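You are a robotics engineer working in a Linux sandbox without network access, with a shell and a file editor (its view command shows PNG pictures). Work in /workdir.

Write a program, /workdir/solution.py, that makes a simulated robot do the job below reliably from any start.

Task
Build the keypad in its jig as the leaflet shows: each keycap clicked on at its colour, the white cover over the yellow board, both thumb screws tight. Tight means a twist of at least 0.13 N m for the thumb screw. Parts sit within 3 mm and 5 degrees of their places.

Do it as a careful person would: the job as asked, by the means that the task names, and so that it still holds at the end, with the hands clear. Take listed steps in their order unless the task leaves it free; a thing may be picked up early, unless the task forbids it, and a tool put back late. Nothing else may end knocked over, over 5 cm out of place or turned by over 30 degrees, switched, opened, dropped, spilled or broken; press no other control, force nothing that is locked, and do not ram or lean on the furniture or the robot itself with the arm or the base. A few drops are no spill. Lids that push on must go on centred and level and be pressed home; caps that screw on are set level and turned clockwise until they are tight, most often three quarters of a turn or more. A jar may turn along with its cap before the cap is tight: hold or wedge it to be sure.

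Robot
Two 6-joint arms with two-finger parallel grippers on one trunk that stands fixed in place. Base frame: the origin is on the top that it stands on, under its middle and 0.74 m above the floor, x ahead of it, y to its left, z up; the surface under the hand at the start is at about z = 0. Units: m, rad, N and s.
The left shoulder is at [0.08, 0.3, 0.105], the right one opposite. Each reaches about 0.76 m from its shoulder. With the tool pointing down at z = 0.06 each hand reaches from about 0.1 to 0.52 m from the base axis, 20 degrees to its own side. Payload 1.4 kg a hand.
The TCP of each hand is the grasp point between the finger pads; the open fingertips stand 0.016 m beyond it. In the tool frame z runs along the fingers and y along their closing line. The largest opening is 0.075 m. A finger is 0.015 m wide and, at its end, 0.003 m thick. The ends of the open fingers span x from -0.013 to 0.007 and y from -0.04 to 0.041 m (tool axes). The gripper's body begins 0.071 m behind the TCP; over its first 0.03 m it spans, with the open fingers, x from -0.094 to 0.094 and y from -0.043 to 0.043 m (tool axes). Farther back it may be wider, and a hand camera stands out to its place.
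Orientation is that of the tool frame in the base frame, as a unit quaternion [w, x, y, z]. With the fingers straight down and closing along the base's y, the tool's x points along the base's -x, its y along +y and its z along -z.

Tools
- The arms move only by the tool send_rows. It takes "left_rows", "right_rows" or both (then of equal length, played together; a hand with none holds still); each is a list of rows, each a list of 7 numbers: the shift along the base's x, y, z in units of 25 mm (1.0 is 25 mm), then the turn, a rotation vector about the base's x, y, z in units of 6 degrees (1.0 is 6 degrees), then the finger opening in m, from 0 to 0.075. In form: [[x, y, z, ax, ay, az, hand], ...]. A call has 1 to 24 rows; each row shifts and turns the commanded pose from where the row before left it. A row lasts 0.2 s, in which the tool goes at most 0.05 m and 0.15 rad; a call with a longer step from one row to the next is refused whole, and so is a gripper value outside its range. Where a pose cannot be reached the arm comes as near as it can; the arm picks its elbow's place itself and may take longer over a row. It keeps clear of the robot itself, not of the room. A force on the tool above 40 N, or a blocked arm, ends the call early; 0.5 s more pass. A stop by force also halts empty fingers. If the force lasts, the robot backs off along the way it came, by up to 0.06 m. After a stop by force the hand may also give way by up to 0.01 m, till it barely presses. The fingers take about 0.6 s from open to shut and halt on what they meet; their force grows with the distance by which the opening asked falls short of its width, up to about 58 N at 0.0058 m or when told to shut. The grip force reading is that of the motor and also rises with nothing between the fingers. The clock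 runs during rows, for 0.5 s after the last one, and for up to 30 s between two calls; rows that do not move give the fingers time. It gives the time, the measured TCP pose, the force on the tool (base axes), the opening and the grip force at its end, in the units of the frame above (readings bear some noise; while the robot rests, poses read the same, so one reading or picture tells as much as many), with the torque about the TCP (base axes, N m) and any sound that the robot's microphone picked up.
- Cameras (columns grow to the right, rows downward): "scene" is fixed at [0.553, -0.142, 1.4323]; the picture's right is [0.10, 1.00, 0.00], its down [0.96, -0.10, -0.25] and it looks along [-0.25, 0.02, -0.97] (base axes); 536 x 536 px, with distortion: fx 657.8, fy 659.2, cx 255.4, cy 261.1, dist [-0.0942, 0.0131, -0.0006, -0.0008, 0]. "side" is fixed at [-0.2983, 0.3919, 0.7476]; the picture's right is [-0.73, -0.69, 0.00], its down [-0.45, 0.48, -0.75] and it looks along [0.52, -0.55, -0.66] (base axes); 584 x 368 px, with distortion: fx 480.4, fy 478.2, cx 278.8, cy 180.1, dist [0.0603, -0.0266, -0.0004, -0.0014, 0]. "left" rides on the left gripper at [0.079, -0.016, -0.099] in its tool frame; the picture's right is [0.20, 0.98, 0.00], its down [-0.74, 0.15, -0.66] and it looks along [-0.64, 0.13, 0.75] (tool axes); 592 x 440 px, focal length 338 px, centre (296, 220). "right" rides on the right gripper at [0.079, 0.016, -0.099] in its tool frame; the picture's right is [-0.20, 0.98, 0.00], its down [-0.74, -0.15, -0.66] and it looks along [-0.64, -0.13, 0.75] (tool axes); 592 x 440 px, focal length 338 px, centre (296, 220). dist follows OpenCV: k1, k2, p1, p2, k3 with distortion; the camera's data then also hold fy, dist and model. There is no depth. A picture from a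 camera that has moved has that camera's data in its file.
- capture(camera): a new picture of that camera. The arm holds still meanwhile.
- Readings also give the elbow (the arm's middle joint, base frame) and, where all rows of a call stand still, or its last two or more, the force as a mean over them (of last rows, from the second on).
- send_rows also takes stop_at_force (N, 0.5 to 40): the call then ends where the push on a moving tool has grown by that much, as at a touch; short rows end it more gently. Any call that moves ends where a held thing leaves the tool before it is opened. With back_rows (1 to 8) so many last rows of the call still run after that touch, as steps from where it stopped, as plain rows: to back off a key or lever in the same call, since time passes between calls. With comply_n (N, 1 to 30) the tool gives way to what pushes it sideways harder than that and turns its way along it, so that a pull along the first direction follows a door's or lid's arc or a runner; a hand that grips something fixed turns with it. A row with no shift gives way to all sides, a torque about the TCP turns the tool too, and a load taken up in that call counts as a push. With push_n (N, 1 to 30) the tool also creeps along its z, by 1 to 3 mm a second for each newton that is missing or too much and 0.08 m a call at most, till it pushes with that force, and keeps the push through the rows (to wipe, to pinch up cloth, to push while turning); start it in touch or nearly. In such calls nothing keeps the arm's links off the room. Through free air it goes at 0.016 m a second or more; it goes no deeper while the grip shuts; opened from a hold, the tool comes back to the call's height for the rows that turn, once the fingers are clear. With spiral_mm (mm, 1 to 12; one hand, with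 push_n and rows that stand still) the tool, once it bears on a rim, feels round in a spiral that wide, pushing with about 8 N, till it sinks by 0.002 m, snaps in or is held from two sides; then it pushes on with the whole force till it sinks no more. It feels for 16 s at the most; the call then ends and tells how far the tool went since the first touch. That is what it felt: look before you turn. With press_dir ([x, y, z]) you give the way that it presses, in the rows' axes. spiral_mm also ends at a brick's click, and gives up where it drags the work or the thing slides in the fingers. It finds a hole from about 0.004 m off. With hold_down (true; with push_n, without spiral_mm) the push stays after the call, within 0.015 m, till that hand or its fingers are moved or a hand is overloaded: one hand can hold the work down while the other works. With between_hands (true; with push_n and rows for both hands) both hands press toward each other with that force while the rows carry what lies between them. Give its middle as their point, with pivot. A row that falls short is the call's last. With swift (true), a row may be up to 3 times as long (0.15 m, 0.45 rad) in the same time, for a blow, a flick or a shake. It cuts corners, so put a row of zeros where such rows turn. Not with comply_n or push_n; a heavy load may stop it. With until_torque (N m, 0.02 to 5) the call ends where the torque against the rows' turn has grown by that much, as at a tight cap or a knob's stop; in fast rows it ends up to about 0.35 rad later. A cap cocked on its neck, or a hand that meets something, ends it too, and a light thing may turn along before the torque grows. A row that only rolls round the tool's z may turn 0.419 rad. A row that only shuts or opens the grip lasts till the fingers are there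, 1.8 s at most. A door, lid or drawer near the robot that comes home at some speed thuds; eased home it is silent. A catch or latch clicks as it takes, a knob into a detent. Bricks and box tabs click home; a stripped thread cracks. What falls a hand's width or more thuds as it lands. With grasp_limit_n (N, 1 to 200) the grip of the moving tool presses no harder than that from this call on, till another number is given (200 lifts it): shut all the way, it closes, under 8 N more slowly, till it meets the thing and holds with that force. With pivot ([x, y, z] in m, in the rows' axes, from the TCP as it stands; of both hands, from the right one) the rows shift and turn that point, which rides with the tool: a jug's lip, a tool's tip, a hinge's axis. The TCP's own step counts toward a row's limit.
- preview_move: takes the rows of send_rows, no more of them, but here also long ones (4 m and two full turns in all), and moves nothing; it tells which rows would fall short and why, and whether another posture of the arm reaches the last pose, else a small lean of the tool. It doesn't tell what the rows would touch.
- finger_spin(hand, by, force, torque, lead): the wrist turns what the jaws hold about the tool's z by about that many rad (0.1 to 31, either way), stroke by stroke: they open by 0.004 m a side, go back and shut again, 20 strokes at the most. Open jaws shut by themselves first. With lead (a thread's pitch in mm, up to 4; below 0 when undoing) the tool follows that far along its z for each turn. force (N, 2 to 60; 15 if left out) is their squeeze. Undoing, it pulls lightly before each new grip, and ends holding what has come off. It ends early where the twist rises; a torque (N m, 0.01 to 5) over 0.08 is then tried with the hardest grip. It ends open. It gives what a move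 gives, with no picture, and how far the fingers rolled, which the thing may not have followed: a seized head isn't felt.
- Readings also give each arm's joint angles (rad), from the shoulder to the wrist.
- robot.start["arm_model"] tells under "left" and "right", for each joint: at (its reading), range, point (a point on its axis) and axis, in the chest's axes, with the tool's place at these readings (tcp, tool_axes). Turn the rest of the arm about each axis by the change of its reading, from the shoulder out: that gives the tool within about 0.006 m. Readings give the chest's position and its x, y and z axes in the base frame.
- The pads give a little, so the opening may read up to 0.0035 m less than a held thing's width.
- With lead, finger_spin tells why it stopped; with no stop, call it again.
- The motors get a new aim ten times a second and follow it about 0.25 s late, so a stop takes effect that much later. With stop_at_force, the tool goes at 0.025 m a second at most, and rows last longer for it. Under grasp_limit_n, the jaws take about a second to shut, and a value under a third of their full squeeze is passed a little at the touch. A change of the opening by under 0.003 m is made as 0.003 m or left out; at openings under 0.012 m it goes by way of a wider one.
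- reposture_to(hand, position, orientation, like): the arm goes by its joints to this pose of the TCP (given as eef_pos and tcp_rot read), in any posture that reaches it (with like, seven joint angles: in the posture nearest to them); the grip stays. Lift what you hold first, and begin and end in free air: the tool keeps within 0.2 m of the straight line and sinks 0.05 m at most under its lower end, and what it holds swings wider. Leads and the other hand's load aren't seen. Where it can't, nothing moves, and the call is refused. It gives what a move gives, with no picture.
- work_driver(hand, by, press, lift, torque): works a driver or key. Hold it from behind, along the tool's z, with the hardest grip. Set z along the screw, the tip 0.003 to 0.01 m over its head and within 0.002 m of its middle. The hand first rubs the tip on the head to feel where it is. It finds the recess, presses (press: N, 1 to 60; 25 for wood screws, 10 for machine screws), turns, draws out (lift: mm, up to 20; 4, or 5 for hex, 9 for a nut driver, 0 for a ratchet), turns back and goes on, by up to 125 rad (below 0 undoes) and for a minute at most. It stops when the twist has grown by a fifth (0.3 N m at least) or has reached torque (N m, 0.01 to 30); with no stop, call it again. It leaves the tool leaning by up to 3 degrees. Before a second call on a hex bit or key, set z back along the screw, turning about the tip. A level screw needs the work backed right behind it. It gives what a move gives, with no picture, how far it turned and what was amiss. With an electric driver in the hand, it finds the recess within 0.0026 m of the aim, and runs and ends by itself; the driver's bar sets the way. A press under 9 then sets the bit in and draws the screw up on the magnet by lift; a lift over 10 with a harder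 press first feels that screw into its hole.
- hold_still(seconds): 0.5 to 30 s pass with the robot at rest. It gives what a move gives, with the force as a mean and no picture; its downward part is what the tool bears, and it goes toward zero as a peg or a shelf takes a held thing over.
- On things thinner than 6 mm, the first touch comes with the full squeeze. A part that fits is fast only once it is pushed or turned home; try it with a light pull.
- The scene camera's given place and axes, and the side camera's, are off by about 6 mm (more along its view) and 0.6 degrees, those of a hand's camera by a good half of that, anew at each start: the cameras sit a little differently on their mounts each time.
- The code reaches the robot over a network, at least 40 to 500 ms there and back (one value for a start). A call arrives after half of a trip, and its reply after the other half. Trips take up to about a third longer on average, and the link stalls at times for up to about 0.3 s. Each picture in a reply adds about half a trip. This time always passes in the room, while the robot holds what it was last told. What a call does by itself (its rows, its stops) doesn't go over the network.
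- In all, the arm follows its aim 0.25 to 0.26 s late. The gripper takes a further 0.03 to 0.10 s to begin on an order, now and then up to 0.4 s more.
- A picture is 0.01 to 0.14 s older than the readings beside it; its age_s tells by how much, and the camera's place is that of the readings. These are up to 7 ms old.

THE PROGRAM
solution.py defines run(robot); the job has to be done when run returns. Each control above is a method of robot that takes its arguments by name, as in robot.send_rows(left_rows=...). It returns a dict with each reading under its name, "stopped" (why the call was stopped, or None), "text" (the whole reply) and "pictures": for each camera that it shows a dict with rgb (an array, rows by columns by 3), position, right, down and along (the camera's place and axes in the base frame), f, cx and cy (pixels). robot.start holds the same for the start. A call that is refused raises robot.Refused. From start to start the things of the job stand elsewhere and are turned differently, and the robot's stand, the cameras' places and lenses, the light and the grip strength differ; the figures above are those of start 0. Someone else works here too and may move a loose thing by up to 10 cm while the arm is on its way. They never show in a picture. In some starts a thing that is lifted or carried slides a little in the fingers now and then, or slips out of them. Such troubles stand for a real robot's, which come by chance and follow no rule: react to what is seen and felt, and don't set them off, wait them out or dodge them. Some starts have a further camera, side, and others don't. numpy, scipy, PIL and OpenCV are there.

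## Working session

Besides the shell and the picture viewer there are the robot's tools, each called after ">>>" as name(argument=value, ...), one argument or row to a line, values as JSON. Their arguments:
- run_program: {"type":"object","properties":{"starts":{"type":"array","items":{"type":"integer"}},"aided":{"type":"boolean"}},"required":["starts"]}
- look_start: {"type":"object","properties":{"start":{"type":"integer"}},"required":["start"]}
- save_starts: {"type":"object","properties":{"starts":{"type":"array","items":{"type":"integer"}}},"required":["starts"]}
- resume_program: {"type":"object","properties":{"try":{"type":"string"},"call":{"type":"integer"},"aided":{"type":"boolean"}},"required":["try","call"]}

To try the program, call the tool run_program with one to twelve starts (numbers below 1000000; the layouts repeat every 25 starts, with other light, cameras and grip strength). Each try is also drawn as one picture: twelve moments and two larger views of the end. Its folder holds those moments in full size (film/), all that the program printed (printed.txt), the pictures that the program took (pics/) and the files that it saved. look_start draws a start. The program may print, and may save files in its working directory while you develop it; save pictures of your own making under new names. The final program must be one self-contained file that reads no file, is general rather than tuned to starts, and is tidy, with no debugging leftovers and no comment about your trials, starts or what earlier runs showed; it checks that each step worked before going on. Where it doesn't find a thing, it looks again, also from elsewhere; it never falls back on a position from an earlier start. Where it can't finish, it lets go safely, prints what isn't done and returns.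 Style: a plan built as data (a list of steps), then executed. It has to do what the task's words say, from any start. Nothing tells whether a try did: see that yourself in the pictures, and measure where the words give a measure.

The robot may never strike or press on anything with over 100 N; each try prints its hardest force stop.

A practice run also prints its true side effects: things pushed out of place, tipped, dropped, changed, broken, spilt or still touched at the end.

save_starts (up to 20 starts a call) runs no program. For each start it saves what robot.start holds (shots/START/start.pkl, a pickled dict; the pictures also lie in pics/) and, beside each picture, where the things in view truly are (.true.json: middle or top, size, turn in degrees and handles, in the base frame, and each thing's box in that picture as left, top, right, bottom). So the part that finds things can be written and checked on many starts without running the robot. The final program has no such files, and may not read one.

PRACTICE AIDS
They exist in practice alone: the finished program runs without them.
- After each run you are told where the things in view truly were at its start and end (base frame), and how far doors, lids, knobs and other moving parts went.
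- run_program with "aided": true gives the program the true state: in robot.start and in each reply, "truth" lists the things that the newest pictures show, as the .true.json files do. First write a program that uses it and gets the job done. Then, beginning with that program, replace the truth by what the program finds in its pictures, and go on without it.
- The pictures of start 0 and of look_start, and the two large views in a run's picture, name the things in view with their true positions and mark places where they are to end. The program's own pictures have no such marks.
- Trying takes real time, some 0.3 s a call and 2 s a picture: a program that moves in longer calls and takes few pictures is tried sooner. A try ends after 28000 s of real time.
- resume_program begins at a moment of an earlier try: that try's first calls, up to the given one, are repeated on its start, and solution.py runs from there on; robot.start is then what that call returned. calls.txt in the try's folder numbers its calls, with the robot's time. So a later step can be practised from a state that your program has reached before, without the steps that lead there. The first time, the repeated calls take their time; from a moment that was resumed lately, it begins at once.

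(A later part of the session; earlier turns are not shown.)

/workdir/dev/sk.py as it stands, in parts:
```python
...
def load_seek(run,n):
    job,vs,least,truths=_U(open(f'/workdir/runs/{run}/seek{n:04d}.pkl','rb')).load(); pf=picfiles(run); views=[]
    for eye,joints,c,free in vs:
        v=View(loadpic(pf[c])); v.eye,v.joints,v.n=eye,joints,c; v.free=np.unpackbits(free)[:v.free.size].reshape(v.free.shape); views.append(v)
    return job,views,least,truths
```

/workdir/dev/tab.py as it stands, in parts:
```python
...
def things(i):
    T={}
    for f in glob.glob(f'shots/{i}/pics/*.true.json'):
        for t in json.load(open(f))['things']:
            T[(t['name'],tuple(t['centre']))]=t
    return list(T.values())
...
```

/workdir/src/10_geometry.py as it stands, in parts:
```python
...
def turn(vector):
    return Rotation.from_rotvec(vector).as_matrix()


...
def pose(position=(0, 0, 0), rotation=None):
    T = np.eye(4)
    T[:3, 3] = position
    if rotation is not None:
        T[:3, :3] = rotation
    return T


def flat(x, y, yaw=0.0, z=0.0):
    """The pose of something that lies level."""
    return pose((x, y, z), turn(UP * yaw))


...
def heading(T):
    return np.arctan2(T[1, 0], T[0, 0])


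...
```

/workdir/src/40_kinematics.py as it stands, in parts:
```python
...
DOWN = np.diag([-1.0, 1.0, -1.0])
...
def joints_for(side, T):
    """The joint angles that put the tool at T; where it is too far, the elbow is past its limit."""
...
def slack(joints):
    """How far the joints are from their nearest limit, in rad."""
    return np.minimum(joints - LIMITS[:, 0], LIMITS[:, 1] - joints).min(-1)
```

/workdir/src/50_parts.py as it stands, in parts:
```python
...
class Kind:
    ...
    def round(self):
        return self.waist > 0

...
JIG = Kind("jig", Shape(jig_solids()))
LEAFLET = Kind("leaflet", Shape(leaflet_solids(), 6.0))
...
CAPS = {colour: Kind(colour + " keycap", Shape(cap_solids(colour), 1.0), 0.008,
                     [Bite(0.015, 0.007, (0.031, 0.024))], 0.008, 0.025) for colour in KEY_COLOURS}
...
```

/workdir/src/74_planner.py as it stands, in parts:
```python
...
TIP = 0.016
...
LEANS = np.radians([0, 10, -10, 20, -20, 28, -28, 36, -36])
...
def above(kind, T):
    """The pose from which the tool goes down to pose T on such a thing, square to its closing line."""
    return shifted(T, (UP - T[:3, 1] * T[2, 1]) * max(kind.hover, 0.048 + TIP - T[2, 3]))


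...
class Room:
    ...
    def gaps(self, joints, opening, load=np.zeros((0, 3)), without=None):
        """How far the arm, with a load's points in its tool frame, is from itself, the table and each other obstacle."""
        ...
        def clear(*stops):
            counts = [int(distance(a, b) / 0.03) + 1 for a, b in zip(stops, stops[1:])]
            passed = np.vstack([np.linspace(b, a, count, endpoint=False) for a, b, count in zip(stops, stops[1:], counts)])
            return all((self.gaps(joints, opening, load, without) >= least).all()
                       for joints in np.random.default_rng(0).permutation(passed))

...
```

```bash
cd /workdir; cat src/60_arm.py; cat src/50_parts.py
```

```text
# ---------------------------------------------------------------- the cameras and the arms

FRICTION = np.array([1.5, 4.5, 2.5, 7.0, 7.5, 9.0]) * 0.001  # How far each joint trails its command.
OPEN = 0.075


class Trouble(Exception):
    """Something went wrong that another try may mend, at some cost in patience."""
    cost = 14


class Refusal(Trouble):
    """A move that the robot cannot make; nothing has been touched."""
    cost = 2


class Absence(Trouble):
    """A part has been sought everywhere in vain."""
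    cost = 40


class FixedCamera:
    """A camera on a stand, whose true pose is a little off the given one."""

    doubt, mount = doubt(6, 10, 0.6, 0.6), np.eye(4)

    def __init__(self, robot, name, arms):
        self.robot, self.name, self.arms, self.error = robot, name, arms, np.zeros(6)
        self.given = View(robot.start["pictures"][name]).T

    def frames(self, joints):
        return [self.given @ nudged(np.eye(4), self.error)]

    def correct(self, step):
        self.error += step

    def capture(self):
        return self.view_of(self.robot.capture(camera=self.name)["pictures"][self.name])

    def view_of(self, picture):
        """The picture as a view in which the robot is masked."""
        view = View(picture)
        view.eye, view.joints = self, None
        parts = [apply(T, corners * MM) for arm in self.arms for n, T in enumerate(arm.frames(arm.joints))
                 for corners in LINK_SOLIDS.get(n, []) + [corners for corners, _ in finger_solids(arm.width / MM) if n == 6]]
        for corners in parts + [corners * MM for corners in POLE]:
            view.hide(apply(inverse(self.given), corners))
        return view


class Arm:
    """One arm. Its poses are true ones: the readings, corrected by the flaws that the pictures reveal."""

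    # Flaws at the base, at five joints, at the tool, and a last one that wanders as the arm moves.
    doubt = (np.array([(7, 7, 5, 1.1, 1.1, 1.6)] + [(0.3, 0.3, 0.3, 0.3, 1.5, 0.3)] * 3 + [
        (0.3, 0.3, 0.3, 1.5, 0.3, 0.3), (0.3, 0.3, 0.3, 0.3, 0.3, 1.5), (0.7, 0.7, 0.7, 0.25, 0.25, 0.25),
        (0.7, 0.7, 0.7, 0.2, 0.2, 0.2)]) * doubt(1, 1, 1, 1)).ravel()

    def __init__(self, robot, side):
        self.robot, self.side, self.error, self.sag = robot, side, np.zeros((8, 6)), np.zeros(6)
        self.held, self.heard = None, ""
        self.note(robot.start)
        self.aim, self.opening, self.last_seen = self.joints.copy(), min(self.width, OPEN), self.joints
        self.parked, self.away, self.refused = self.joints, False, []
        self.mount = inverse(self.reading) @ View(robot.start["pictures"][side]).T

    def note(self, reply):
        w, *xyz = reply[self.side + "_tcp_rot"]
        self.reading = pose(reply[self.side + "_eef_pos"], Rotation.from_quat([*xyz, w]).as_matrix())
        self.joints = joints_for(self.side, self.reading)
        self.width, self.force = reply[self.side + "_width"], np.array(reply[self.side + "_ft_force"])
        self.reply, self.heard = reply, self.heard + (reply.get("heard") or "")

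    def frames(self, joints):
        flaws = [pose(shift, rotation) for shift, rotation in zip(self.error[:, :3], turn(self.error[:, 3:]))]
        frames = link_frames(self.side, joints, flaws)
        return frames + [frames[-1] @ flaws[-1]]

    def correct(self, step):
        self.error += step.reshape(-1, 6)

    @property
    def T(self):
        return self.frames(self.joints)[-1]

    def joints_at(self, T, rounds=4):
        """The joint readings at which the tool truly is at T."""
        nominal = T
        for _ in range(rounds):
            joints = joints_for(self.side, nominal)
            nominal = nudged(link_frames(self.side, joints)[-1], difference(T, self.frames(joints)[-1]))
        return joints_for(self.side, nominal)

    def slack(self, joints):
        """How far both these readings and the joints that truly go with them are from the limits."""
        return min(slack(joints), slack(joints_for(self.side, self.frames(joints)[-1])))

    def calibrate(self, picture):
        """Find from the open fingers where the camera truly sits; tells whether they matched."""
        view, fingers, given = View(picture), Shape(finger_solids(self.width / MM), 1.0), inverse(self.mount)
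        view.free[300:] = 0
        prior, reaches = np.diag(doubt(5, 5, 0.25, 0.25) ** -2), (12, 10, 8, 6, 4, 3, 2)
        found = max((fit(view, fingers, shifted(given, offset), prior, (), reaches, given)
                     for offset in product((0, -0.006, 0.006), repeat=3)), key=lambda found: found.score)
        if found.score > 0.7:
            self.mount = inverse(found.T)
        return found.score > 0.7

    def capture(self):
        return self.view_of(self.robot.capture(camera=self.side)["pictures"][self.side])

    def view_of(self, picture):
        """The picture as a view in which the hand itself is masked."""
        view = View(picture)
        view.eye, view.joints = self, self.joints
        for corners in [corners for corners, _ in finger_solids(self.width / MM)] + [box(-40, 0, 100, 150, -90, -63)]:
            view.hide(apply(inverse(self.mount), corners * MM))
        return view

    def rows(self, poses, short=True):
        """The rows that take the commanded pose through these nominal poses."""
        rows = []
        for before, T in zip([link_frames(self.side, self.aim)[-1], *poses], poses):
            step = difference(T, before)
            parts = int(max(norm(step[:3]) / 0.0495, norm(step[3:]) / 0.149)) + 1 if short else 1
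            rows += [[*(step[:3] / parts / 0.025), *(np.degrees(step[3:]) / parts / 6), self.opening]] * parts
        return rows

    def play(self, poses, still=1, **options):
        """Send the commanded pose through these nominal poses; tells why it stopped early, if it did."""
        rows = self.rows(poses) + [[0.0] * 6 + [self.opening]] * still
        self.aim = joints_for(self.side, poses[-1]) if poses else self.aim
        for first in range(0, len(rows), 24):
            self.note(self.robot.send_rows(**{self.side + "_rows": rows[first:first + 24]}, **options))
            stopped, short = self.reply["stopped"], any("out of reach" in name for name in self.reply)
            self.refused += [self.aim] * short
            if stopped or short:
                self.relax()
                break
        if self.held and not self.grips(self.held):
            raise Trouble(f"the {self.held.kind.name} slipped out of the fingers")
        if short:
            raise Trouble(f"the {self.side} arm fell short")
        return stopped

    def relax(self):
        """Have the commanded pose be the measured one."""
        self.aim, reply = self.joints, self.reply
        if "commanded pose is now the measured one" not in reply["text"]:
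            with suppress(self.robot.Refused):
                self.note(self.robot.reposture_to(hand=self.side, position=reply[self.side + "_eef_pos"],
                                                  orientation=reply[self.side + "_tcp_rot"],
                                                  like=reply[self.side + "_joint angles"]))

    def grips(self, thing):
        least, most = (-0.0018, 0.01) if thing.stray else (-0.004, 0.0015)
        return thing.bite.width + least < self.width < thing.kind.width + most

    def accepts(self, stops):
        """Whether the robot itself finds these joint readings in reach, one after the other."""
        stops = np.array([self.aim, *stops])
        far = np.r_[0, np.cumsum(distance(stops[:-1], stops[1:]) + 1e-6)]
        marks = np.unique(np.r_[far, np.linspace(0, far[-1], 26 - len(stops))])[1:]
        poses = [link_frames(self.side, joints)[-1] for joints in np.array([np.interp(marks, far, each) for each in stops.T]).T]
        return "every row is in reach" in self.robot.preview_move(**{self.side + "_rows": self.rows(poses, False)})["text"]

    def line(self, start, goal, speed, straight=True):
        """The poses to command so that the joints, which trail them, go from start to goal."""
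        if slack(goal) < 0:
            raise Trouble(f"the {self.side} arm is at the end of its reach")
        lead = self.sag + FRICTION * np.clip((goal - self.joints) / 0.003, -1, 1)
        return path(self.side, start + lead, goal + lead, speed, straight)

    def go(self, joints, speed=1.0, straight=False):
        """Go to these joint readings through free air."""
        stopped = self.play(self.line(self.joints, joints, speed, straight))
        if stopped or norm(difference(link_frames(self.side, joints)[-1], self.reading)[:3]) > 0.015:
            self.relax()
            raise Trouble(f"the {self.side} arm did not get through: {stopped}")
        self.sag = capped(self.sag + 0.3 * capped(joints - self.joints, 0.02), 0.016)

    def move(self, T, speed=0.3):
        self.go(self.joints_at(T), speed, True)

    def settle(self, T):
        """Move to pose T, which is near, until the tool is there; tells how far off it stays."""
        for _ in range(3):
            if norm(difference(T, self.T)[:3]) > 0.002:
                self.move(T)
        return norm(difference(T, self.T)[:3])

    def lower(self, start, goal, force, speed):
        """Go on the line between two poses, the first of them near, until the tool meets that force; tells if it did."""
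        return bool(self.play(self.line(self.joints_at(start), self.joints_at(goal), speed), stop_at_force=force))

    def centred(self, T, angle):
        """The pose from which a roll by that angle keeps the tool nearest to T; the readings' axis is not the true one."""
        reading = link_frames(self.side, self.joints_at(T))[-1]
        passed = [self.frames(joints_for(self.side, reading @ flat(0, 0, part)))[-1][:3, 3] for part in np.linspace(0, angle, 5)]
        return shifted(T, T[:3, 3] - np.mean(passed, 0))

    def spin(self, angle):
        """One clockwise stroke on a screw's head, which ends with open fingers; tells why it stopped early, if it did."""
        self.note(self.robot.finger_spin(hand=self.side, by=float(angle), force=30, torque=0.2, lead=0.8))
        stopped = self.reply["stopped"]
        self.relax()
        return stopped or ""

    def grip(self, opening):
        self.opening = opening
        self.play([], still=2)


def path(side, start, goal, speed=1.0, straight=False):
    """Poses between two sets of joint angles, a row apart, easing in and out: on a line, or as the joints turn."""
    first, last = (link_frames(side, joints)[-1] for joints in (start, goal))

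    def at(share):
        return nudged(first, difference(last, first) * share) if straight else link_frames(side, start + (goal - start) * share)[-1]

    probes = [at(share) for share in np.linspace(0, 1, 7)]
    pieces = np.array([difference(B, A) for A, B in zip(probes, probes[1:])])
    rows = 6 * max(norm(pieces[:, :3], axis=1).max() / 0.045, norm(pieces[:, 3:], axis=1).max() / 0.14) / speed
    pace = np.ones(int(rows) + 2)
    pace[[0, -1]] = 0.5
    return [at(share) for share in np.cumsum(pace) / pace.sum()]


# ---------------------------------------------------------------- the parts, in mm, with +x toward the cable gland

KEY_COLOURS = ("red", "green", "blue", "orange", "black")
KEYS = [(colour, -74 + 32 * n, y) for n, colour in enumerate(KEY_COLOURS) for y in (-12.5, 12.5)]
ENDS = (-1, 1)


def guide(middle, length, face, top, across=False):
    """A chamfered block of the jig, whose inner face is that far from the jig's middle."""
    profile = [(0, 8), (0, top - 2), (2.6, top), (9.8, top), (9.8, 8)]
    corners = np.array([(middle + end * length / 2, face + np.sign(face) * u, z) for end in ENDS for u, z in profile])
    return corners[:, [1, 0, 2]] if across else corners


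def mark(x, y, diameter, z, sides=20):
    return lathe(x, y, (diameter, z), (diameter, z + 0.02), sides=sides), "hole"


def jig_solids():
    yield box(0, 0, 300, 99.6, 0, 8), "plate"
    yield guide(0, 49.8, -123, 17.6, across=True), "stop"
    for end in ENDS:
        yield guide(18 * end, 13.8, 123, 15.8, across=True), "guide"
        for side in ENDS:
            yield guide(95.2 * end, 29.8, 28.9 * side, 15.8), "guide"


def case_solids():
    yield box(0, 0, 244, 56, 0, 2.5, 4), "floor"
    for end in ENDS:
        yield box(0, 26.5 * end, 238, 3, 0, 12), "case"
        yield box(120.5 * end, 0, 3, 50, 0, 12), "case"
        yield box(116.5 * end, 0, 4.3, 47.6, 2, 17), "case"
        yield lathe(106 * end, 0, (12, 2), (12, 30.4)), "case"
        yield lathe(106 * end, 0, (12, 30.4), (12, 30.5)), "brass"
        yield mark(106 * end, 0, 5.2, 30.5, 12)
        for x in (-88, 0, 88):
            yield lathe(x, 14.5 * end, (8.8, 2), (8.8, 18), sides=16), "case"


def board_solids():
    yield box(0, 0, 190, 46, 0, 1.6), "yellow"
    yield box(76, 2.9, 8.8, 26, 1.6, 11.4), "mint"
    for end in ENDS:
        yield mark(88 * end, -14.1, 4.0, 1.6, 12)
    for colour, x, y in KEYS:
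        yield box(x, y, 21.2, 18, 1.6, 1.62, 1.5), colour
        yield box(x, y, 11.9, 11.9, 1.6, 5.35), "black"
        yield box(x, y, 11.9, 11.9, 5.35, 5.4), "steel"
        yield lathe(x, y, (4, 5.4), (4, 8.9), (2.5, 10.4), sides=8), "stem"


def cover_solids():
    yield box(0, 0, 244, 56, 0, 23, 4), "white"
    for end in ENDS:
        yield mark(106 * end, 0, 6.7, 23, 12)
    for colour, x, y in KEYS:
        yield mark(x, y, 16.7, 23)
    for colour, x, y in KEYS[::2]:
        yield box(x, 0, 21.8, 3, 23, 23.02), colour


def cap_solids(colour):
    yield lathe(0, 0, (15, 0), (15, 14.5), (14.2, 15.6), (12.5, 16), sides=28), colour
    yield lathe(0, 0, (5, -0.05), (5, 1), sides=16), colour + " shade"


def screw_solids():
    yield lathe(0, 0, (4.6, 0), (4.6, 10), sides=8), "metal"
    yield lathe(0, 0, (13, 10), (13, 14), sides=20), "metal"
    yield lathe(0, 0, (17.8, 14), (17.8, 22), (17, 26), sides=28), "metal"


def block_solids():
    yield box(0, 0, 90, 36, 0, 14), "guide"


def rest_solids():
    yield box(0, 0, 170, 50, 0, 4), "case"
    for end in ENDS:
        yield box(62 * end, 0, 14, 54, 0, 13), "case"


def leaflet_solids():
    yield np.vstack([box(0, 0, 420, 193, 0, 1), box(0, 0, 420, 1, 264, 265)]), "paper"


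def finger_solids(width, heel=False):
    sections = [(5, -5.2, 0.3, 3.25, 16.2), (6, -26, 0.4, 6.9, -10), (6, -62, 4, 25.6, -55), (6, -90, 4, 33, -66)]
    if heel:
        sections[2:3] = (6, -50, 2, 16, -32), (6, -92, 4, 25, -50)
    for side in ENDS:
        rings = [[(x, side * (width / 2 + y), z) for x, y in ((near, gap), (near, back), (far, gap), (far, gap + 1.5))]
                 for near, far, gap, back, z in sections]
        for ring, following in zip(rings, rings[1:]):
            yield np.array(ring + following), "finger"


@dataclass
class Bite:
    """Where the fingers close on a thing: its width there, their tips' height, their openings and places along it."""
    width: float
    tips: float
    openings: tuple
    places: tuple = (0.0,)


@dataclass(eq=False)
class Kind:
    """A sort of thing, the height at which it shows, and its bites, the best first."""
    name: str
    shape: Shape
    level: float = 0.008
    bites: tuple = ()
    waist: float = 0.0  # The height of the middle of a round thing's barrel.
    hover: float = 0.035  # From how far above the tool comes straight down with it, or to it.

    @property
    def width(self):
        return self.bites[0].width

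    @property
    def round(self):
        return self.waist > 0

    def tipped(self, angle):
        """The pose of a round thing that leans so far toward +x and touches the table, its waist over the origin."""
        T = pose(rotation=turn((0, angle, 0))) @ pose(-UP * self.waist)
        return shifted(T, -UP * apply(T, self.shape.corners)[:, 2].min())


JIG = Kind("jig", Shape(jig_solids()))
LEAFLET = Kind("leaflet", Shape(leaflet_solids(), 6.0))
BLOCK = Kind("screw block", Shape(block_solids()))
REST = Kind("board rest", Shape(rest_solids()))
ALONG = (0.0, 0.03, -0.03, 0.055, -0.055)
CASE = Kind("case", Shape(case_solids()), 0.008,  # By its walls, or by its middle posts.
            (Bite(0.056, 0.004, (0.072, 0.065), ALONG), Bite(0.0378, 0.0135, (0.047,))))
BOARD = Kind("board", Shape(board_solids()), 0.017,  # By its edges, or by a pair of switches.
             (Bite(0.046, -0.003, (0.062, 0.055), ALONG), Bite(0.0369, 0.003, (0.043,), (-0.01, 0.022))))
COVER = Kind("cover", Shape(cover_solids()), 0.025,
             [Bite(0.056, tips, (0.072, 0.065), ALONG) for tips in (0.008, 0.017)], hover=0.05)
SCREW = Kind("thumb screw", Shape(screw_solids(), 1.0), 0.025, [Bite(0.018, 0.015, (0.034, 0.027))], 0.018, 0.025)
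CAPS = {colour: Kind(colour + " keycap", Shape(cap_solids(colour), 1.0), 0.008,
                     [Bite(0.015, 0.007, (0.031, 0.024))], 0.008, 0.025) for colour in KEY_COLOURS}
RAISED = 0.013  # How high the board lies on its rest.

# The robot's own bulk. The solids of an arm are listed by the joint in whose frame they are fixed.
FEET = [(0.06, -0.3, 0.085, 0.21), (0.06, 0.3, 0.085, 0.21), (0.0, 0.0, 0.1, 0.1)]
POLE = [lathe(0, 0, (96, 0), (96, 36)), lathe(0, 0, (66, 36), (66, 118))] + [
    np.vstack([lathe(25 - 0.29 * z, 0, (36, z), sides=8) for z in (low, low + 70)]) for low in range(110, 750, 70)]
LINK_SOLIDS = {0: [box(0, 0, 76, 204, -105, -99), box(0, 0, 50, 194, -99, -44), lathe(0, 0, (72, -105), (72, 32), sides=8)],
               2: [box(0, 0, 56, 60, -294, -40, 12), box(0, 0, 76, 84, -40, 40, 12)],
               3: [box(60, 0, 76, 84, -283, -205, 12), box(0, 0, 60, 84, -275, -205, 12), box(0, 0, 54, 64, -205, 32, 12)],
               4: [box(-31, 0, 122, 62, -30, 30, 8), box(0, 0, 60, 70, -74, -30, 8)],
               6: [lathe(-44, 0, (64, -136), (64, -95), sides=8), box(-40, 0, 100, 140, -95, -60),
                   box(35, 0, 60, 20, -112, -90), box(83, 0, 44, 74, -118, -82)]}

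# The robot stops its hand short of itself. The hand counts as balls (x, y, z, radius), and the rest as blocks
# (middle, half sizes, rounding), by the joint in whose frame they are fixed; the last two stand on the table.
FINGER_BALLS = np.array([(5, 3, 2, 14.5), (-19.5, 15, 7, 4), (4, 11, -29, 17), (-29, 6, -29, 22), (-87, 19, -62, 20),
                         (-1, 18, -57, 21), (-47, -4, -62, 42.5)]) * MM
HAND_BALLS = np.array([(-13, 30, -88, 24), (-13, -30, -88, 24), (-66, 10, -86, 42.5), (-66, -10, -86, 42.5),
                       (90, -30, -110, 14.5), (89, -17, -115, 23)]) * MM
GUARDED = [(0, (0, 0, -81), (12.5, 83.5, 24), 16), (1, (-27, 0, -18), (13, 38.5, 25), 17),
           (2, (0, 0, -161), (0, 0, 121), 27), (2, (0, 0, -242), (0, 0, 24), 36),
           (None, (0, 0, 8), (0, 0, 23), 43.5), (None, (0, 0, 60), (0, 0, 25), 22)]
```

```bash
cd /workdir; grep "STEP\|STOCK\|TROUBLE\| pick \| put \|IDENT" runs/044_start418/log.txt | cut -c1-220 | head -60; ls runs/044_start418 | head -30
```

```text
   0 STEP check the cameras
   0 STEP find the jig
  23 STEP find the parts
  23 STOCK missing ['green keycap'] | screw block [391.2 -400.1 -0.0 yaw -90.0 tilt 0.0] | case [175.9 -101.1 -0.0 yaw -53.7 tilt 0.0] | board [225.9 173.7 13.0 yaw -51.6 tilt 0.0] | cover [474.3 162.8 0.0 yaw -96.5 tilt
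  70 STOCK missing [] | green keycap [129.7 -261.1 -0.0 yaw -0.0 tilt 0.0]
  70 STEP set the case into the jig
  70  pick case [175.7 -101.0 -0.0 yaw -53.7 tilt 0.0] right bite 0.056 cost 0.1 lean -0
  78  put case [339.5 -129.2 8.0 yaw -89.8 tilt 0.0] 0.008 cost 1.5 tool x [0.0, -1.0, 0.0]
  91 STEP set the board onto its pins
  91  pick board [225.7 174.1 13.0 yaw -51.6 tilt 0.0] right bite 0.046 cost 2.0 lean 10
  99  put board [339.8 -129.4 26.0 yaw -89.8 tilt 0.0] 0.0055 cost 2.0 tool x [-0.0, 0.98, 0.18]
 112 STEP click on a red keycap
 112  pick red keycap [362.9 -326.6 0.0 yaw -0.0 tilt 0.0] right bite 0.015 cost 0.0 lean -0
 121  put red keycap [326.6 -55.3 31.6 yaw -89.8 tilt 0.0] 0.0048 cost 0.5 tool x [-0.7, -0.71, 0.0]
 130 STEP click on a red keycap
 130  pick red keycap [148.3 -417.6 -0.0 yaw 0.0 tilt 0.0] right bite 0.015 cost 0.0 lean -0
 133 TROUBLE the red keycap is not where it was
 143 STOCK missing [] | red keycap [108.6 -328.5 0.0 yaw 0.6 tilt 0.0]
 143 TROUBLE the red keycap is out of reach
 143 STOCK missing ['red keycap']
 186 STOCK missing ['red keycap']
 205 STOCK missing [] | red keycap [101.6 -333.7 7.5 yaw -127.5 tilt 90.0]
 205 TROUBLE there is no way to bring the red keycap to its place
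 205 TROUBLE the red keycap is out of reach
 205 STOCK missing ['red keycap']
 248 STOCK missing ['red keycap']
 267 STOCK missing ['red keycap']
 316 STOCK missing ['red keycap']
 369 STOCK missing ['red keycap']
 416 STOCK missing ['red keycap']
 416 TROUBLE no red keycap is to be seen
 457 STOCK missing ['red keycap']
 476 STOCK missing ['red keycap']
 525 STOCK missing ['red keycap']
 578 STOCK missing ['red keycap']
 625 STOCK missing ['red keycap']
 625 TROUBLE no red keycap is to be seen
calls.txt
ck0000.pkl
ck0023.pkl
ck0070.pkl
ck0091.pkl
ck0112.pkl
ck0130.pkl
dbg
film
film.png
log.txt
pics
printed.txt
rec.pkl
seek0143.pkl
seek0186.pkl
seek0205.pkl
seek0248.pkl
seek0267.pkl
seek0316.pkl
seek0369.pkl
seek0416.pkl
seek0457.pkl
seek0476.pkl
seek0525.pkl
seek0578.pkl
seek0625.pkl
solution.py
```

View /workdir/runs/044_start418/film.png

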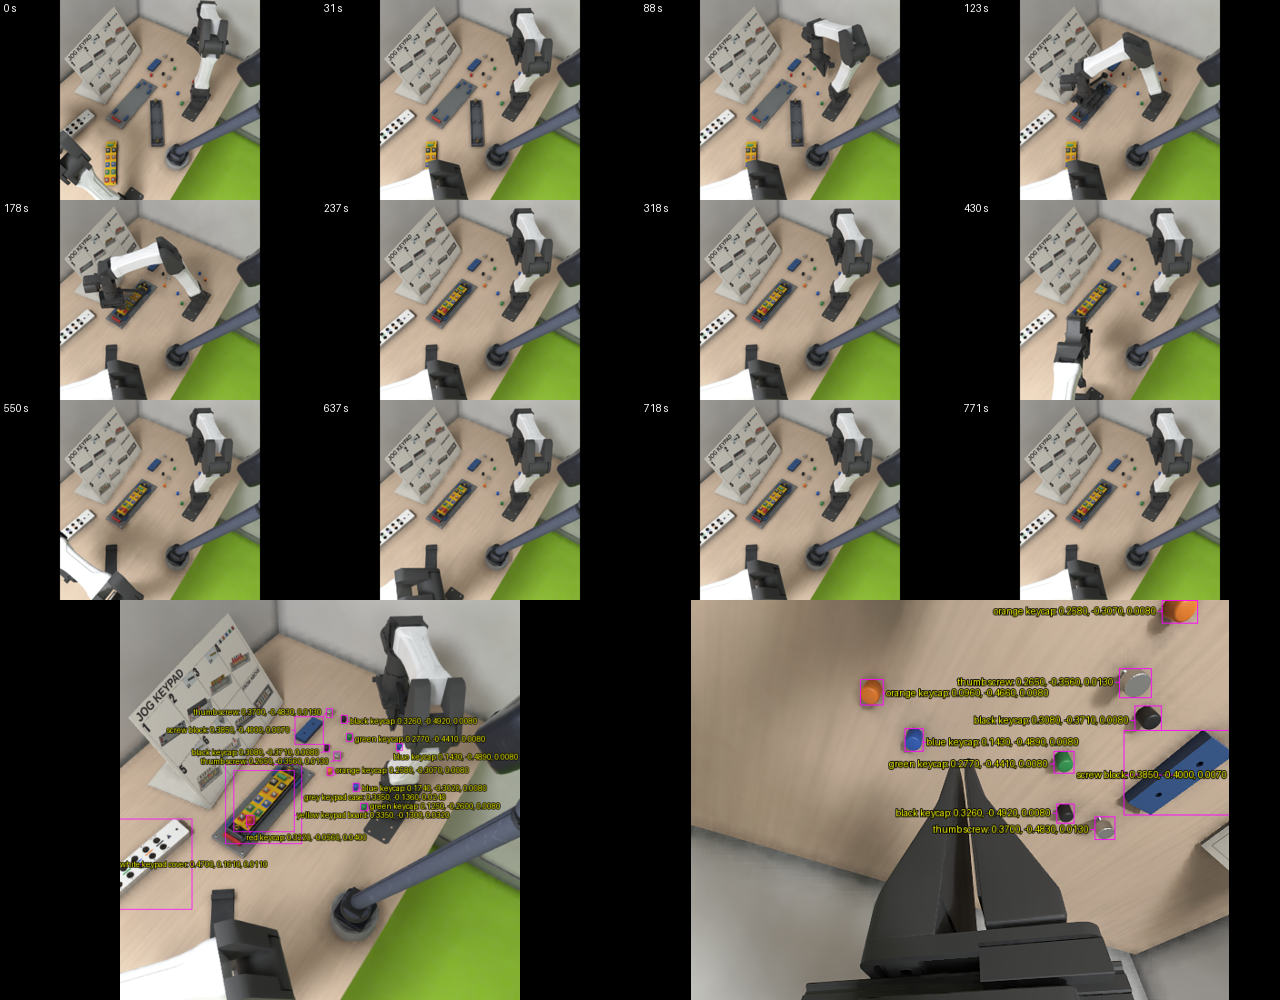

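```bash
cd /workdir; cat src/40_kinematics.py; cat dev/ts.py; cat dev/run1.py; cat dev/nodrop.py; cat src/90_run.py
```

```text
# ---------------------------------------------------------------- arm kinematics

SIDES = dict(left=1, right=-1)
AXES = np.eye(3)[[2, 1, 1, 1, 0, 2]]
LINKS = np.array([(0.02, 0, 0), (0, 0, 0.264), (-0.06, 0, 0.245), (0, 0, 0.074), (0, 0, 0), (0.044, 0, 0.1663)])
LIMITS = np.array([(-2.58, 2.58), (-1.53, 2.05), (0.5, 3.05), (-1.535, 1.535), (-1.53, 1.53), (-2.059, 2.059)])
FOREARM, KINK = np.hypot(*LINKS[2, ::2]), np.arctan2(*LINKS[2, ::2])
DOWN = np.diag([-1.0, 1.0, -1.0])


def shoulder(side):
    return np.array([0.06, 0.3 * SIDES[side], 0.105])


def link_frames(side, joints, flaws=None):
    """The poses at the six joints and, last, of the tool; each can have a small flaw, in its own axes."""
    frames, T = [], pose(shoulder(side))
    for n, rotation in enumerate(turn(AXES * joints[:, None])):
        frames.append(T if flaws is None else T @ flaws[n])
        T = frames[-1] @ pose(rotation @ LINKS[n], rotation)
    return frames + [T if flaws is None else T @ flaws[6]]


def posture_of(side, T):
    """Tool poses as swing, radius of the wrist, height of the tool, pitch, sideways lean and roll."""
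    x, y, _ = np.moveaxis(T[..., :3, 3] - T[..., :3, :3] @ LINKS[5] - shoulder(side), -1, 0)
    T, radius = np.moveaxis(T, (-2, -1), (0, 1)), np.hypot(x, y)
    out, across = (x * T[0, :3] + y * T[1, :3]) / radius, (x * T[1, :3] - y * T[0, :3]) / radius
    return np.array([np.arctan2(y, x), radius, T[2, 3], np.arctan2(out[2], T[2, 2]) % (2 * np.pi),
                     -np.arcsin(np.clip(across[2], -1, 1)), np.arctan2(across[0], across[1])])


def pose_of(side, posture):
    swing, radius, height, pitch, lean, roll = posture
    rotation = Rotation.from_euler("ZYX", (swing, pitch, lean)).as_matrix() @ turn(UP * roll)
    x, y, _ = shoulder(side) + radius * np.array([np.cos(swing), np.sin(swing), 0]) + rotation @ LINKS[5]
    return pose((x, y, height), rotation)


def joints_for(side, T):
    """The joint angles that put the tool at T; where it is too far, the elbow is past its limit."""
    swing, radius, height, pitch, lean, roll = posture_of(side, T)
    r = radius - LINKS[0, 0] - LINKS[3, 2] * np.sin(pitch)
    z = height - T[..., 2, :3] @ LINKS[5] - shoulder(side)[2] - LINKS[3, 2] * np.cos(pitch)
    upper = LINKS[1, 2]
    bend = np.arccos(np.clip((r * r + z * z - upper ** 2 - FOREARM ** 2) / (2 * upper * FOREARM), -1, 1))
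    lift = np.arctan2(r, z) - np.arctan2(FOREARM * np.sin(bend), upper + FOREARM * np.cos(bend))
    return np.stack([swing, lift, bend - KINK, pitch - lift - bend + KINK, lean, roll], -1)


def distance(a, b):
    """About how far the hand goes between two sets of joint angles."""
    return abs(b - a) @ (0.45, 0.3, 0.3, 0.2, 0.2, 0.15)


def slack(joints):
    """How far the joints are from their nearest limit, in rad."""
    return np.minimum(joints - LIMITS[:, 0], LIMITS[:, 1] - joints).min(-1)


exec(open('/workdir/dev/sk.py').read())
if '-v' not in sys.argv: evidence=_ev; Overhead.places=_pl
for spec in [a for a in sys.argv[1:] if a!='-v']:
    for f in sorted(glob.glob(f'/workdir/runs/{spec.split(":")[0]}/seek*{(spec+":").split(":")[1]}.pkl')):
        run=f.split('/')[-2]; n=int(f[-8:-4]); job,views,least,truths=load_seek(run,n); w=job.world; known=list(w.things); t0=time.time()
        job.lost=dict(job.__dict__.get('lost',{})); job.take_stock(views,True,least)
        for a in job.arms: a.refused.clear()
        out=[]
        for t in w.things:
            if t in known or t.kind is REST: continue
            goal=[job.place(s[2][1]) for s in PLAN if s[2][:1]==(t.kind,) and w.of(s[2][1].base)][0] if t.kind is not BLOCK else None
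            v=t.vague; t.vague=t.stray
            leg=goal is not None and plan_move([job.room(a) for a in job.arms],t,goal,lambda: free_spots(w,t,job.table,job.bare))
            out.append(f'{t.kind.name} {fm(t.T)}'+' STRAY'*t.stray+(f' bite {leg[0].bite.width} cost {leg[0].cost:.1f} direct {leg[1] is goal}' if leg else ' NO WAY'))
        print(run[4:],n,len(views),[(k,[(x['centre'],x['yaw'],x['tilt']) for x in v]) for k,v in truths.items()],'->',*out,'missing',[k.name for k in job.missing()],f'{time.time()-t0:.0f}s',flush=True)
def run(robot):
    import traceback,resource
    RES=None
    SKIP=()
    job,first=load_ck(robot,*RES) if RES else (Job(Spy(robot)),0)
    DBG['job']=job
    for n,(name,skill,args) in list(enumerate(PLAN))[first:]:
        if any(s in name for s in SKIP): continue
        t0=_time.process_time(); log('STEP',name); DBG['quiet']=n<3; done=False
        try:
            done=job.carry_out(getattr(Job,skill.__name__),args)
            if not done: log('GIVE UP'); job.give_up()
        except Exception as e: log(traceback.format_exc()); print('EXC',repr(e))
        if not done: print('FAILED',name); break
        with open(f'ck{DBG["calls"]:04d}.pkl','wb') as f: _P(f).dump((job,n+1))
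        log('CK',f'cpu {_time.process_time()-t0:.0f} clock {DBG.get("clock")}')
    print('calls',DBG['calls'],'cpu',int(_time.process_time()),'MB',resource.getrusage(0).ru_maxrss//1000)
_rec=Job.recover
def _r(self):
    import sys; log('TROUBLE',sys.exc_info()[1]); DBG['quiet']=False; return _rec(self)
Job.recover=_r
STRAYS_REAL=True
def SCHEME(kind,n): return 0,'jig'
DBG["cap"]=1100


def run(robot):
    job = Job(robot)
    for n, (name, skill, arguments) in enumerate(PLAN):
        if not job.carry_out(skill, arguments):
            job.give_up()
            print("Not done:", "; ".join(step[0] for step in PLAN[n:]))
            return
    print("The keypad is built.")
```

```bash
cd /workdir/dev; cat sk.py | head -50; cat h3.py | head -40; cat ../src/10_geometry.py
```

```text
exec(open('/workdir/dev/idt.py').read().split("KINDS=")[0])
def fm(T): return f'[{T[0,3]*1e3:.1f} {T[1,3]*1e3:.1f} {T[2,3]*1e3:.1f} yaw {np.degrees(heading(T)):.1f} tilt {np.degrees(tilt(T)):.1f}]'
_ev=evidence
def evidence(world,views,thing):
    r=_ev(world,views,thing)
    sc=[round(world.observe(v,thing,np.inf).score,2) for v in best_views(world,views,thing)[:4]]
    print('   evidence',thing.kind.name,fm(thing.T),round(r,2),sc); return r
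_pl=Overhead.places
def places(self,kind):
    r=list(_pl(self,kind)); print(kind.name,[(round(s,2),fm(T)) for s,T in r[:3]]); return r
Overhead.places=places
def load_seek(run,n):
    job,vs,least,truths=_U(open(f'/workdir/runs/{run}/seek{n:04d}.pkl','rb')).load(); pf=picfiles(run); views=[]
    for eye,joints,c,free in vs:
        v=View(loadpic(pf[c])); v.eye,v.joints,v.n=eye,joints,c; v.free=np.unpackbits(free)[:v.free.size].reshape(v.free.shape); views.append(v)
    return job,views,least,truths
src=open('/workdir/dev/tp.py').read(); exec(src.split('for n in [int')[0])
np.set_printoptions(precision=0,suppress=True,linewidth=200)
th,err,bare,table=pickle.load(open('/workdir/dev/worlds/50.pkl','rb'))
arms=[FA(h,err[h]) for h in SIDES]; w=World([])
for name,T in th: w.add(KINDS[name],T,doubt(1,1,1,1))
walls=np.vstack([table,[(-.25,.3),(-.25,-.3)]])
for a in arms: a.parked=a.joints=joints_for(a.side,pose_of(a.side,(np.radians(40)*SIDES[a.side],.19,.15,np.pi,0,0)))
rooms=[Room(w,a,o,walls) for a,o in (arms,arms[::-1])]
J=w.of(JIG)[0].T
def report(name,kind,goal,thing,top=2):
    for room in rooms:
        res=[]
        for c,bite,hold in holds(kind):
            for S in (SPINS if kind.round else SPINS[:1]):
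                T=goal@S@hold; P=np.array([T,above(kind,T)]); q=joints_for(room.arm.side,P)
                if slack(q).min()<0.02: continue
                g=np.minimum(*(room.gaps(e,min(bite.openings),without=thing) for e in q))
                res.append((g.min(),g,round(np.degrees(np.arcsin(T[2,0]))),round(np.degrees(heading(T))),slack(q).min(),(inverse(goal)@T)[0,3]))
        res.sort(key=lambda r:-r[0])
        print(name,room.arm.side,len(res),'ok',sum(r[0]>0.001 for r in res),*[f'| {r[0]*1e3:.0f} idx{r[1].argmin()} lean {r[2]} hd {r[3]} sl {r[4]:.2f} o {r[5]*1e3:.0f}' for r in res[:top]])
if __name__=='__main__':
  case=w.of(CASE)[0]
  report('case at start',CASE,case.T,case); report('case in jig',CASE,J@flat(0,0,0,.008),case)
  b=w.of(BOARD)[0]; report('board start',BOARD,b.T,b); report('board in',BOARD,J@flat(0,0,0,.026),b)
  c=w.of(COVER)[0]; report('cover start',COVER,c.T,c); report('cover on',COVER,J@flat(0,0,0,.02),c)
  for col,x,y in KEYS: report(f'{col} {x} {y}',CAPS[col],J@flat(x*MM,y*MM,0,.0316),None)
  for e in ENDS: report(f'screw {e}',SCREW,J@flat(.106*e,0,0,.0365),None,3)
# ---------------------------------------------------------------- geometry

MM = 0.001
UP = np.array([0.0, 0.0, 1.0])
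norm = np.linalg.norm


def unit(v):
    return v / norm(v, axis=-1, keepdims=True)


def capped(v, most):
    return v / max(1.0, abs(v).max() / most)


def turn(vector):
    return Rotation.from_rotvec(vector).as_matrix()


def turn_of(matrix):
    return Rotation.from_matrix(matrix).as_rotvec()


def pose(position=(0, 0, 0), rotation=None):
    T = np.eye(4)
    T[:3, 3] = position
    if rotation is not None:
        T[:3, :3] = rotation
    return T


def flat(x, y, yaw=0.0, z=0.0):
    """The pose of something that lies level."""
    return pose((x, y, z), turn(UP * yaw))


def inverse(T):
    return pose(-T[:3, :3].T @ T[:3, 3], T[:3, :3].T)


def apply(T, points):
    return np.asarray(points) @ T[:3, :3].T + T[:3, 3]


def heading(T):
    return np.arctan2(T[1, 0], T[0, 0])


def tilt(T):
    return np.arccos(np.clip(T[2, 2], -1, 1))


def upright(T):
    return T[2, 2] > 0.95


def wrap(angle):
    return (angle + np.pi) % (2 * np.pi) - np.pi


def nudged(T, step):
    """T shifted and turned about its own origin by a six-vector in the parent's axes."""
    return pose(T[:3, 3] + step[:3], turn(step[3:]) @ T[:3, :3])


def difference(A, B):
    """The six-vector that nudges B into A."""
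    return np.r_[A[:3, 3] - B[:3, 3], turn_of(A[:3, :3] @ B[:3, :3].T)]


def shifted(T, offset):
    return pose(T[:3, 3] + offset, T[:3, :3])


def doubt(across, up, tilting, turning):
    """The standard deviations of a pose, from mm and degrees."""
    return np.r_[np.array([across, across, up]) * MM, np.radians([tilting, tilting, turning])]


def both(rotation):
    """A rotation that acts on six-vectors."""
    return np.kron(np.eye(2), rotation)


def lever(offset):
    """What a nudge of a body does at a point of it that lies so far away."""
    matrix = np.eye(6)
    matrix[:3, 3:] = np.cross(offset, np.eye(3))
    return matrix
```

```bash
cd /workdir/dev; cat > nf.py <<'E'
exec(open('/workdir/dev/sk.py').read())
job,views,least,truths=load_seek('044_start418',143); w=job.world
for a in job.arms: a.refused.clear()
arm=job.arms[1]; arm.error[:]=0
keep=[t for t in w.things if t.kind in (LEAFLET,JIG)]; w.things[:]=keep
job.table=np.array([(-.3,-.8),(.7,-.8),(.7,.8),(-.3,.8)])
room=job.room(arm); kind=CAPS['red']
def best(x,y,leans,sides=(0,),tips=0.007,op=0.024):
    res=[]
    for lean in np.radians(leans):
      for sd in np.radians(sides):
        hold=flat(0,0,0,tips+0.005*abs(np.sin(lean)))@pose(rotation=turn((sd,0,0))@turn((0,-lean,0))@DOWN)@pose((0,0,-TIP))
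        for S in np.array([flat(0,0,a) for a in np.radians(np.arange(0,360,7.5))]):
            T=flat(x,y)@S@hold; P=np.array([T,above(kind,T)]); q=joints_for('right',P)
            if slack(q).min()<0.035: continue
            g=np.minimum(*(room.gaps(e,op) for e in q))
            res.append((g.min(),g.argmin(),round(np.degrees(lean)),round(np.degrees(sd)),round(np.degrees(heading(S)))))
    return max(res,default=(-1,0,0,0,0))
import sys
for x,y in [(.104,-.328),(.11,-.328),(.115,-.328),(.12,-.328),(.125,-.3),(.115,-.3),(.11,-.36),(.11,-.38),(.11,-.25)]:
    f=lambda r:f'{r[0]*1e3:.0f} idx{r[1]} lean {r[2]} side {r[3]} yaw {r[4]}'
    print(x,y,'|',f(best(x,y,np.degrees(LEANS))),'|',f(best(x,y,[45,-45,55,-55,65,-65])),'|',f(best(x,y,[0,20,-20,36,-36,50,-50],(-25,-12,12,25))),flush=True)
E
timeout 550 python3 nf.py
```

```text
0.104 -0.328 | -13 idx0 lean -36 side 0 yaw -60 | -24 idx2 lean -45 side 0 yaw -60 | -5 idx0 lean -20 side 25 yaw 15
0.11 -0.328 | -8 idx0 lean -36 side 0 yaw -60 | -24 idx2 lean -45 side 0 yaw 15 | 0 idx0 lean -20 side 25 yaw 22
0.115 -0.328 | -4 idx0 lean -36 side 0 yaw -60 | -24 idx2 lean -45 side 0 yaw -38 | 3 idx2 lean -20 side 25 yaw 22
0.12 -0.328 | 0 idx0 lean -36 side 0 yaw -60 | -24 idx2 lean -45 side 0 yaw -30 | 3 idx2 lean -20 side 25 yaw 15
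0.125 -0.3 | 0 idx0 lean -36 side 0 yaw -38 | -24 idx2 lean -45 side 0 yaw 0 | 3 idx2 lean -20 side 25 yaw 60
0.115 -0.3 | -7 idx0 lean -36 side 0 yaw -38 | -24 idx2 lean -45 side 0 yaw -75 | 0 idx0 lean -36 side -12 yaw -8
0.11 -0.36 | -5 idx0 lean -36 side 0 yaw -45 | -24 idx2 lean -45 side 0 yaw -15 | 3 idx2 lean -20 side 25 yaw 0
0.11 -0.38 | 2 idx0 lean -36 side 0 yaw -30 | -24 idx2 lean -45 side 0 yaw 15 | 4 idx0 lean -20 side 12 yaw -8
0.11 -0.25 | 5 idx0 lean -36 side 0 yaw 7 | -24 idx2 lean -45 side 0 yaw 60 | 3 idx2 lean -20 side -25 yaw 0
```

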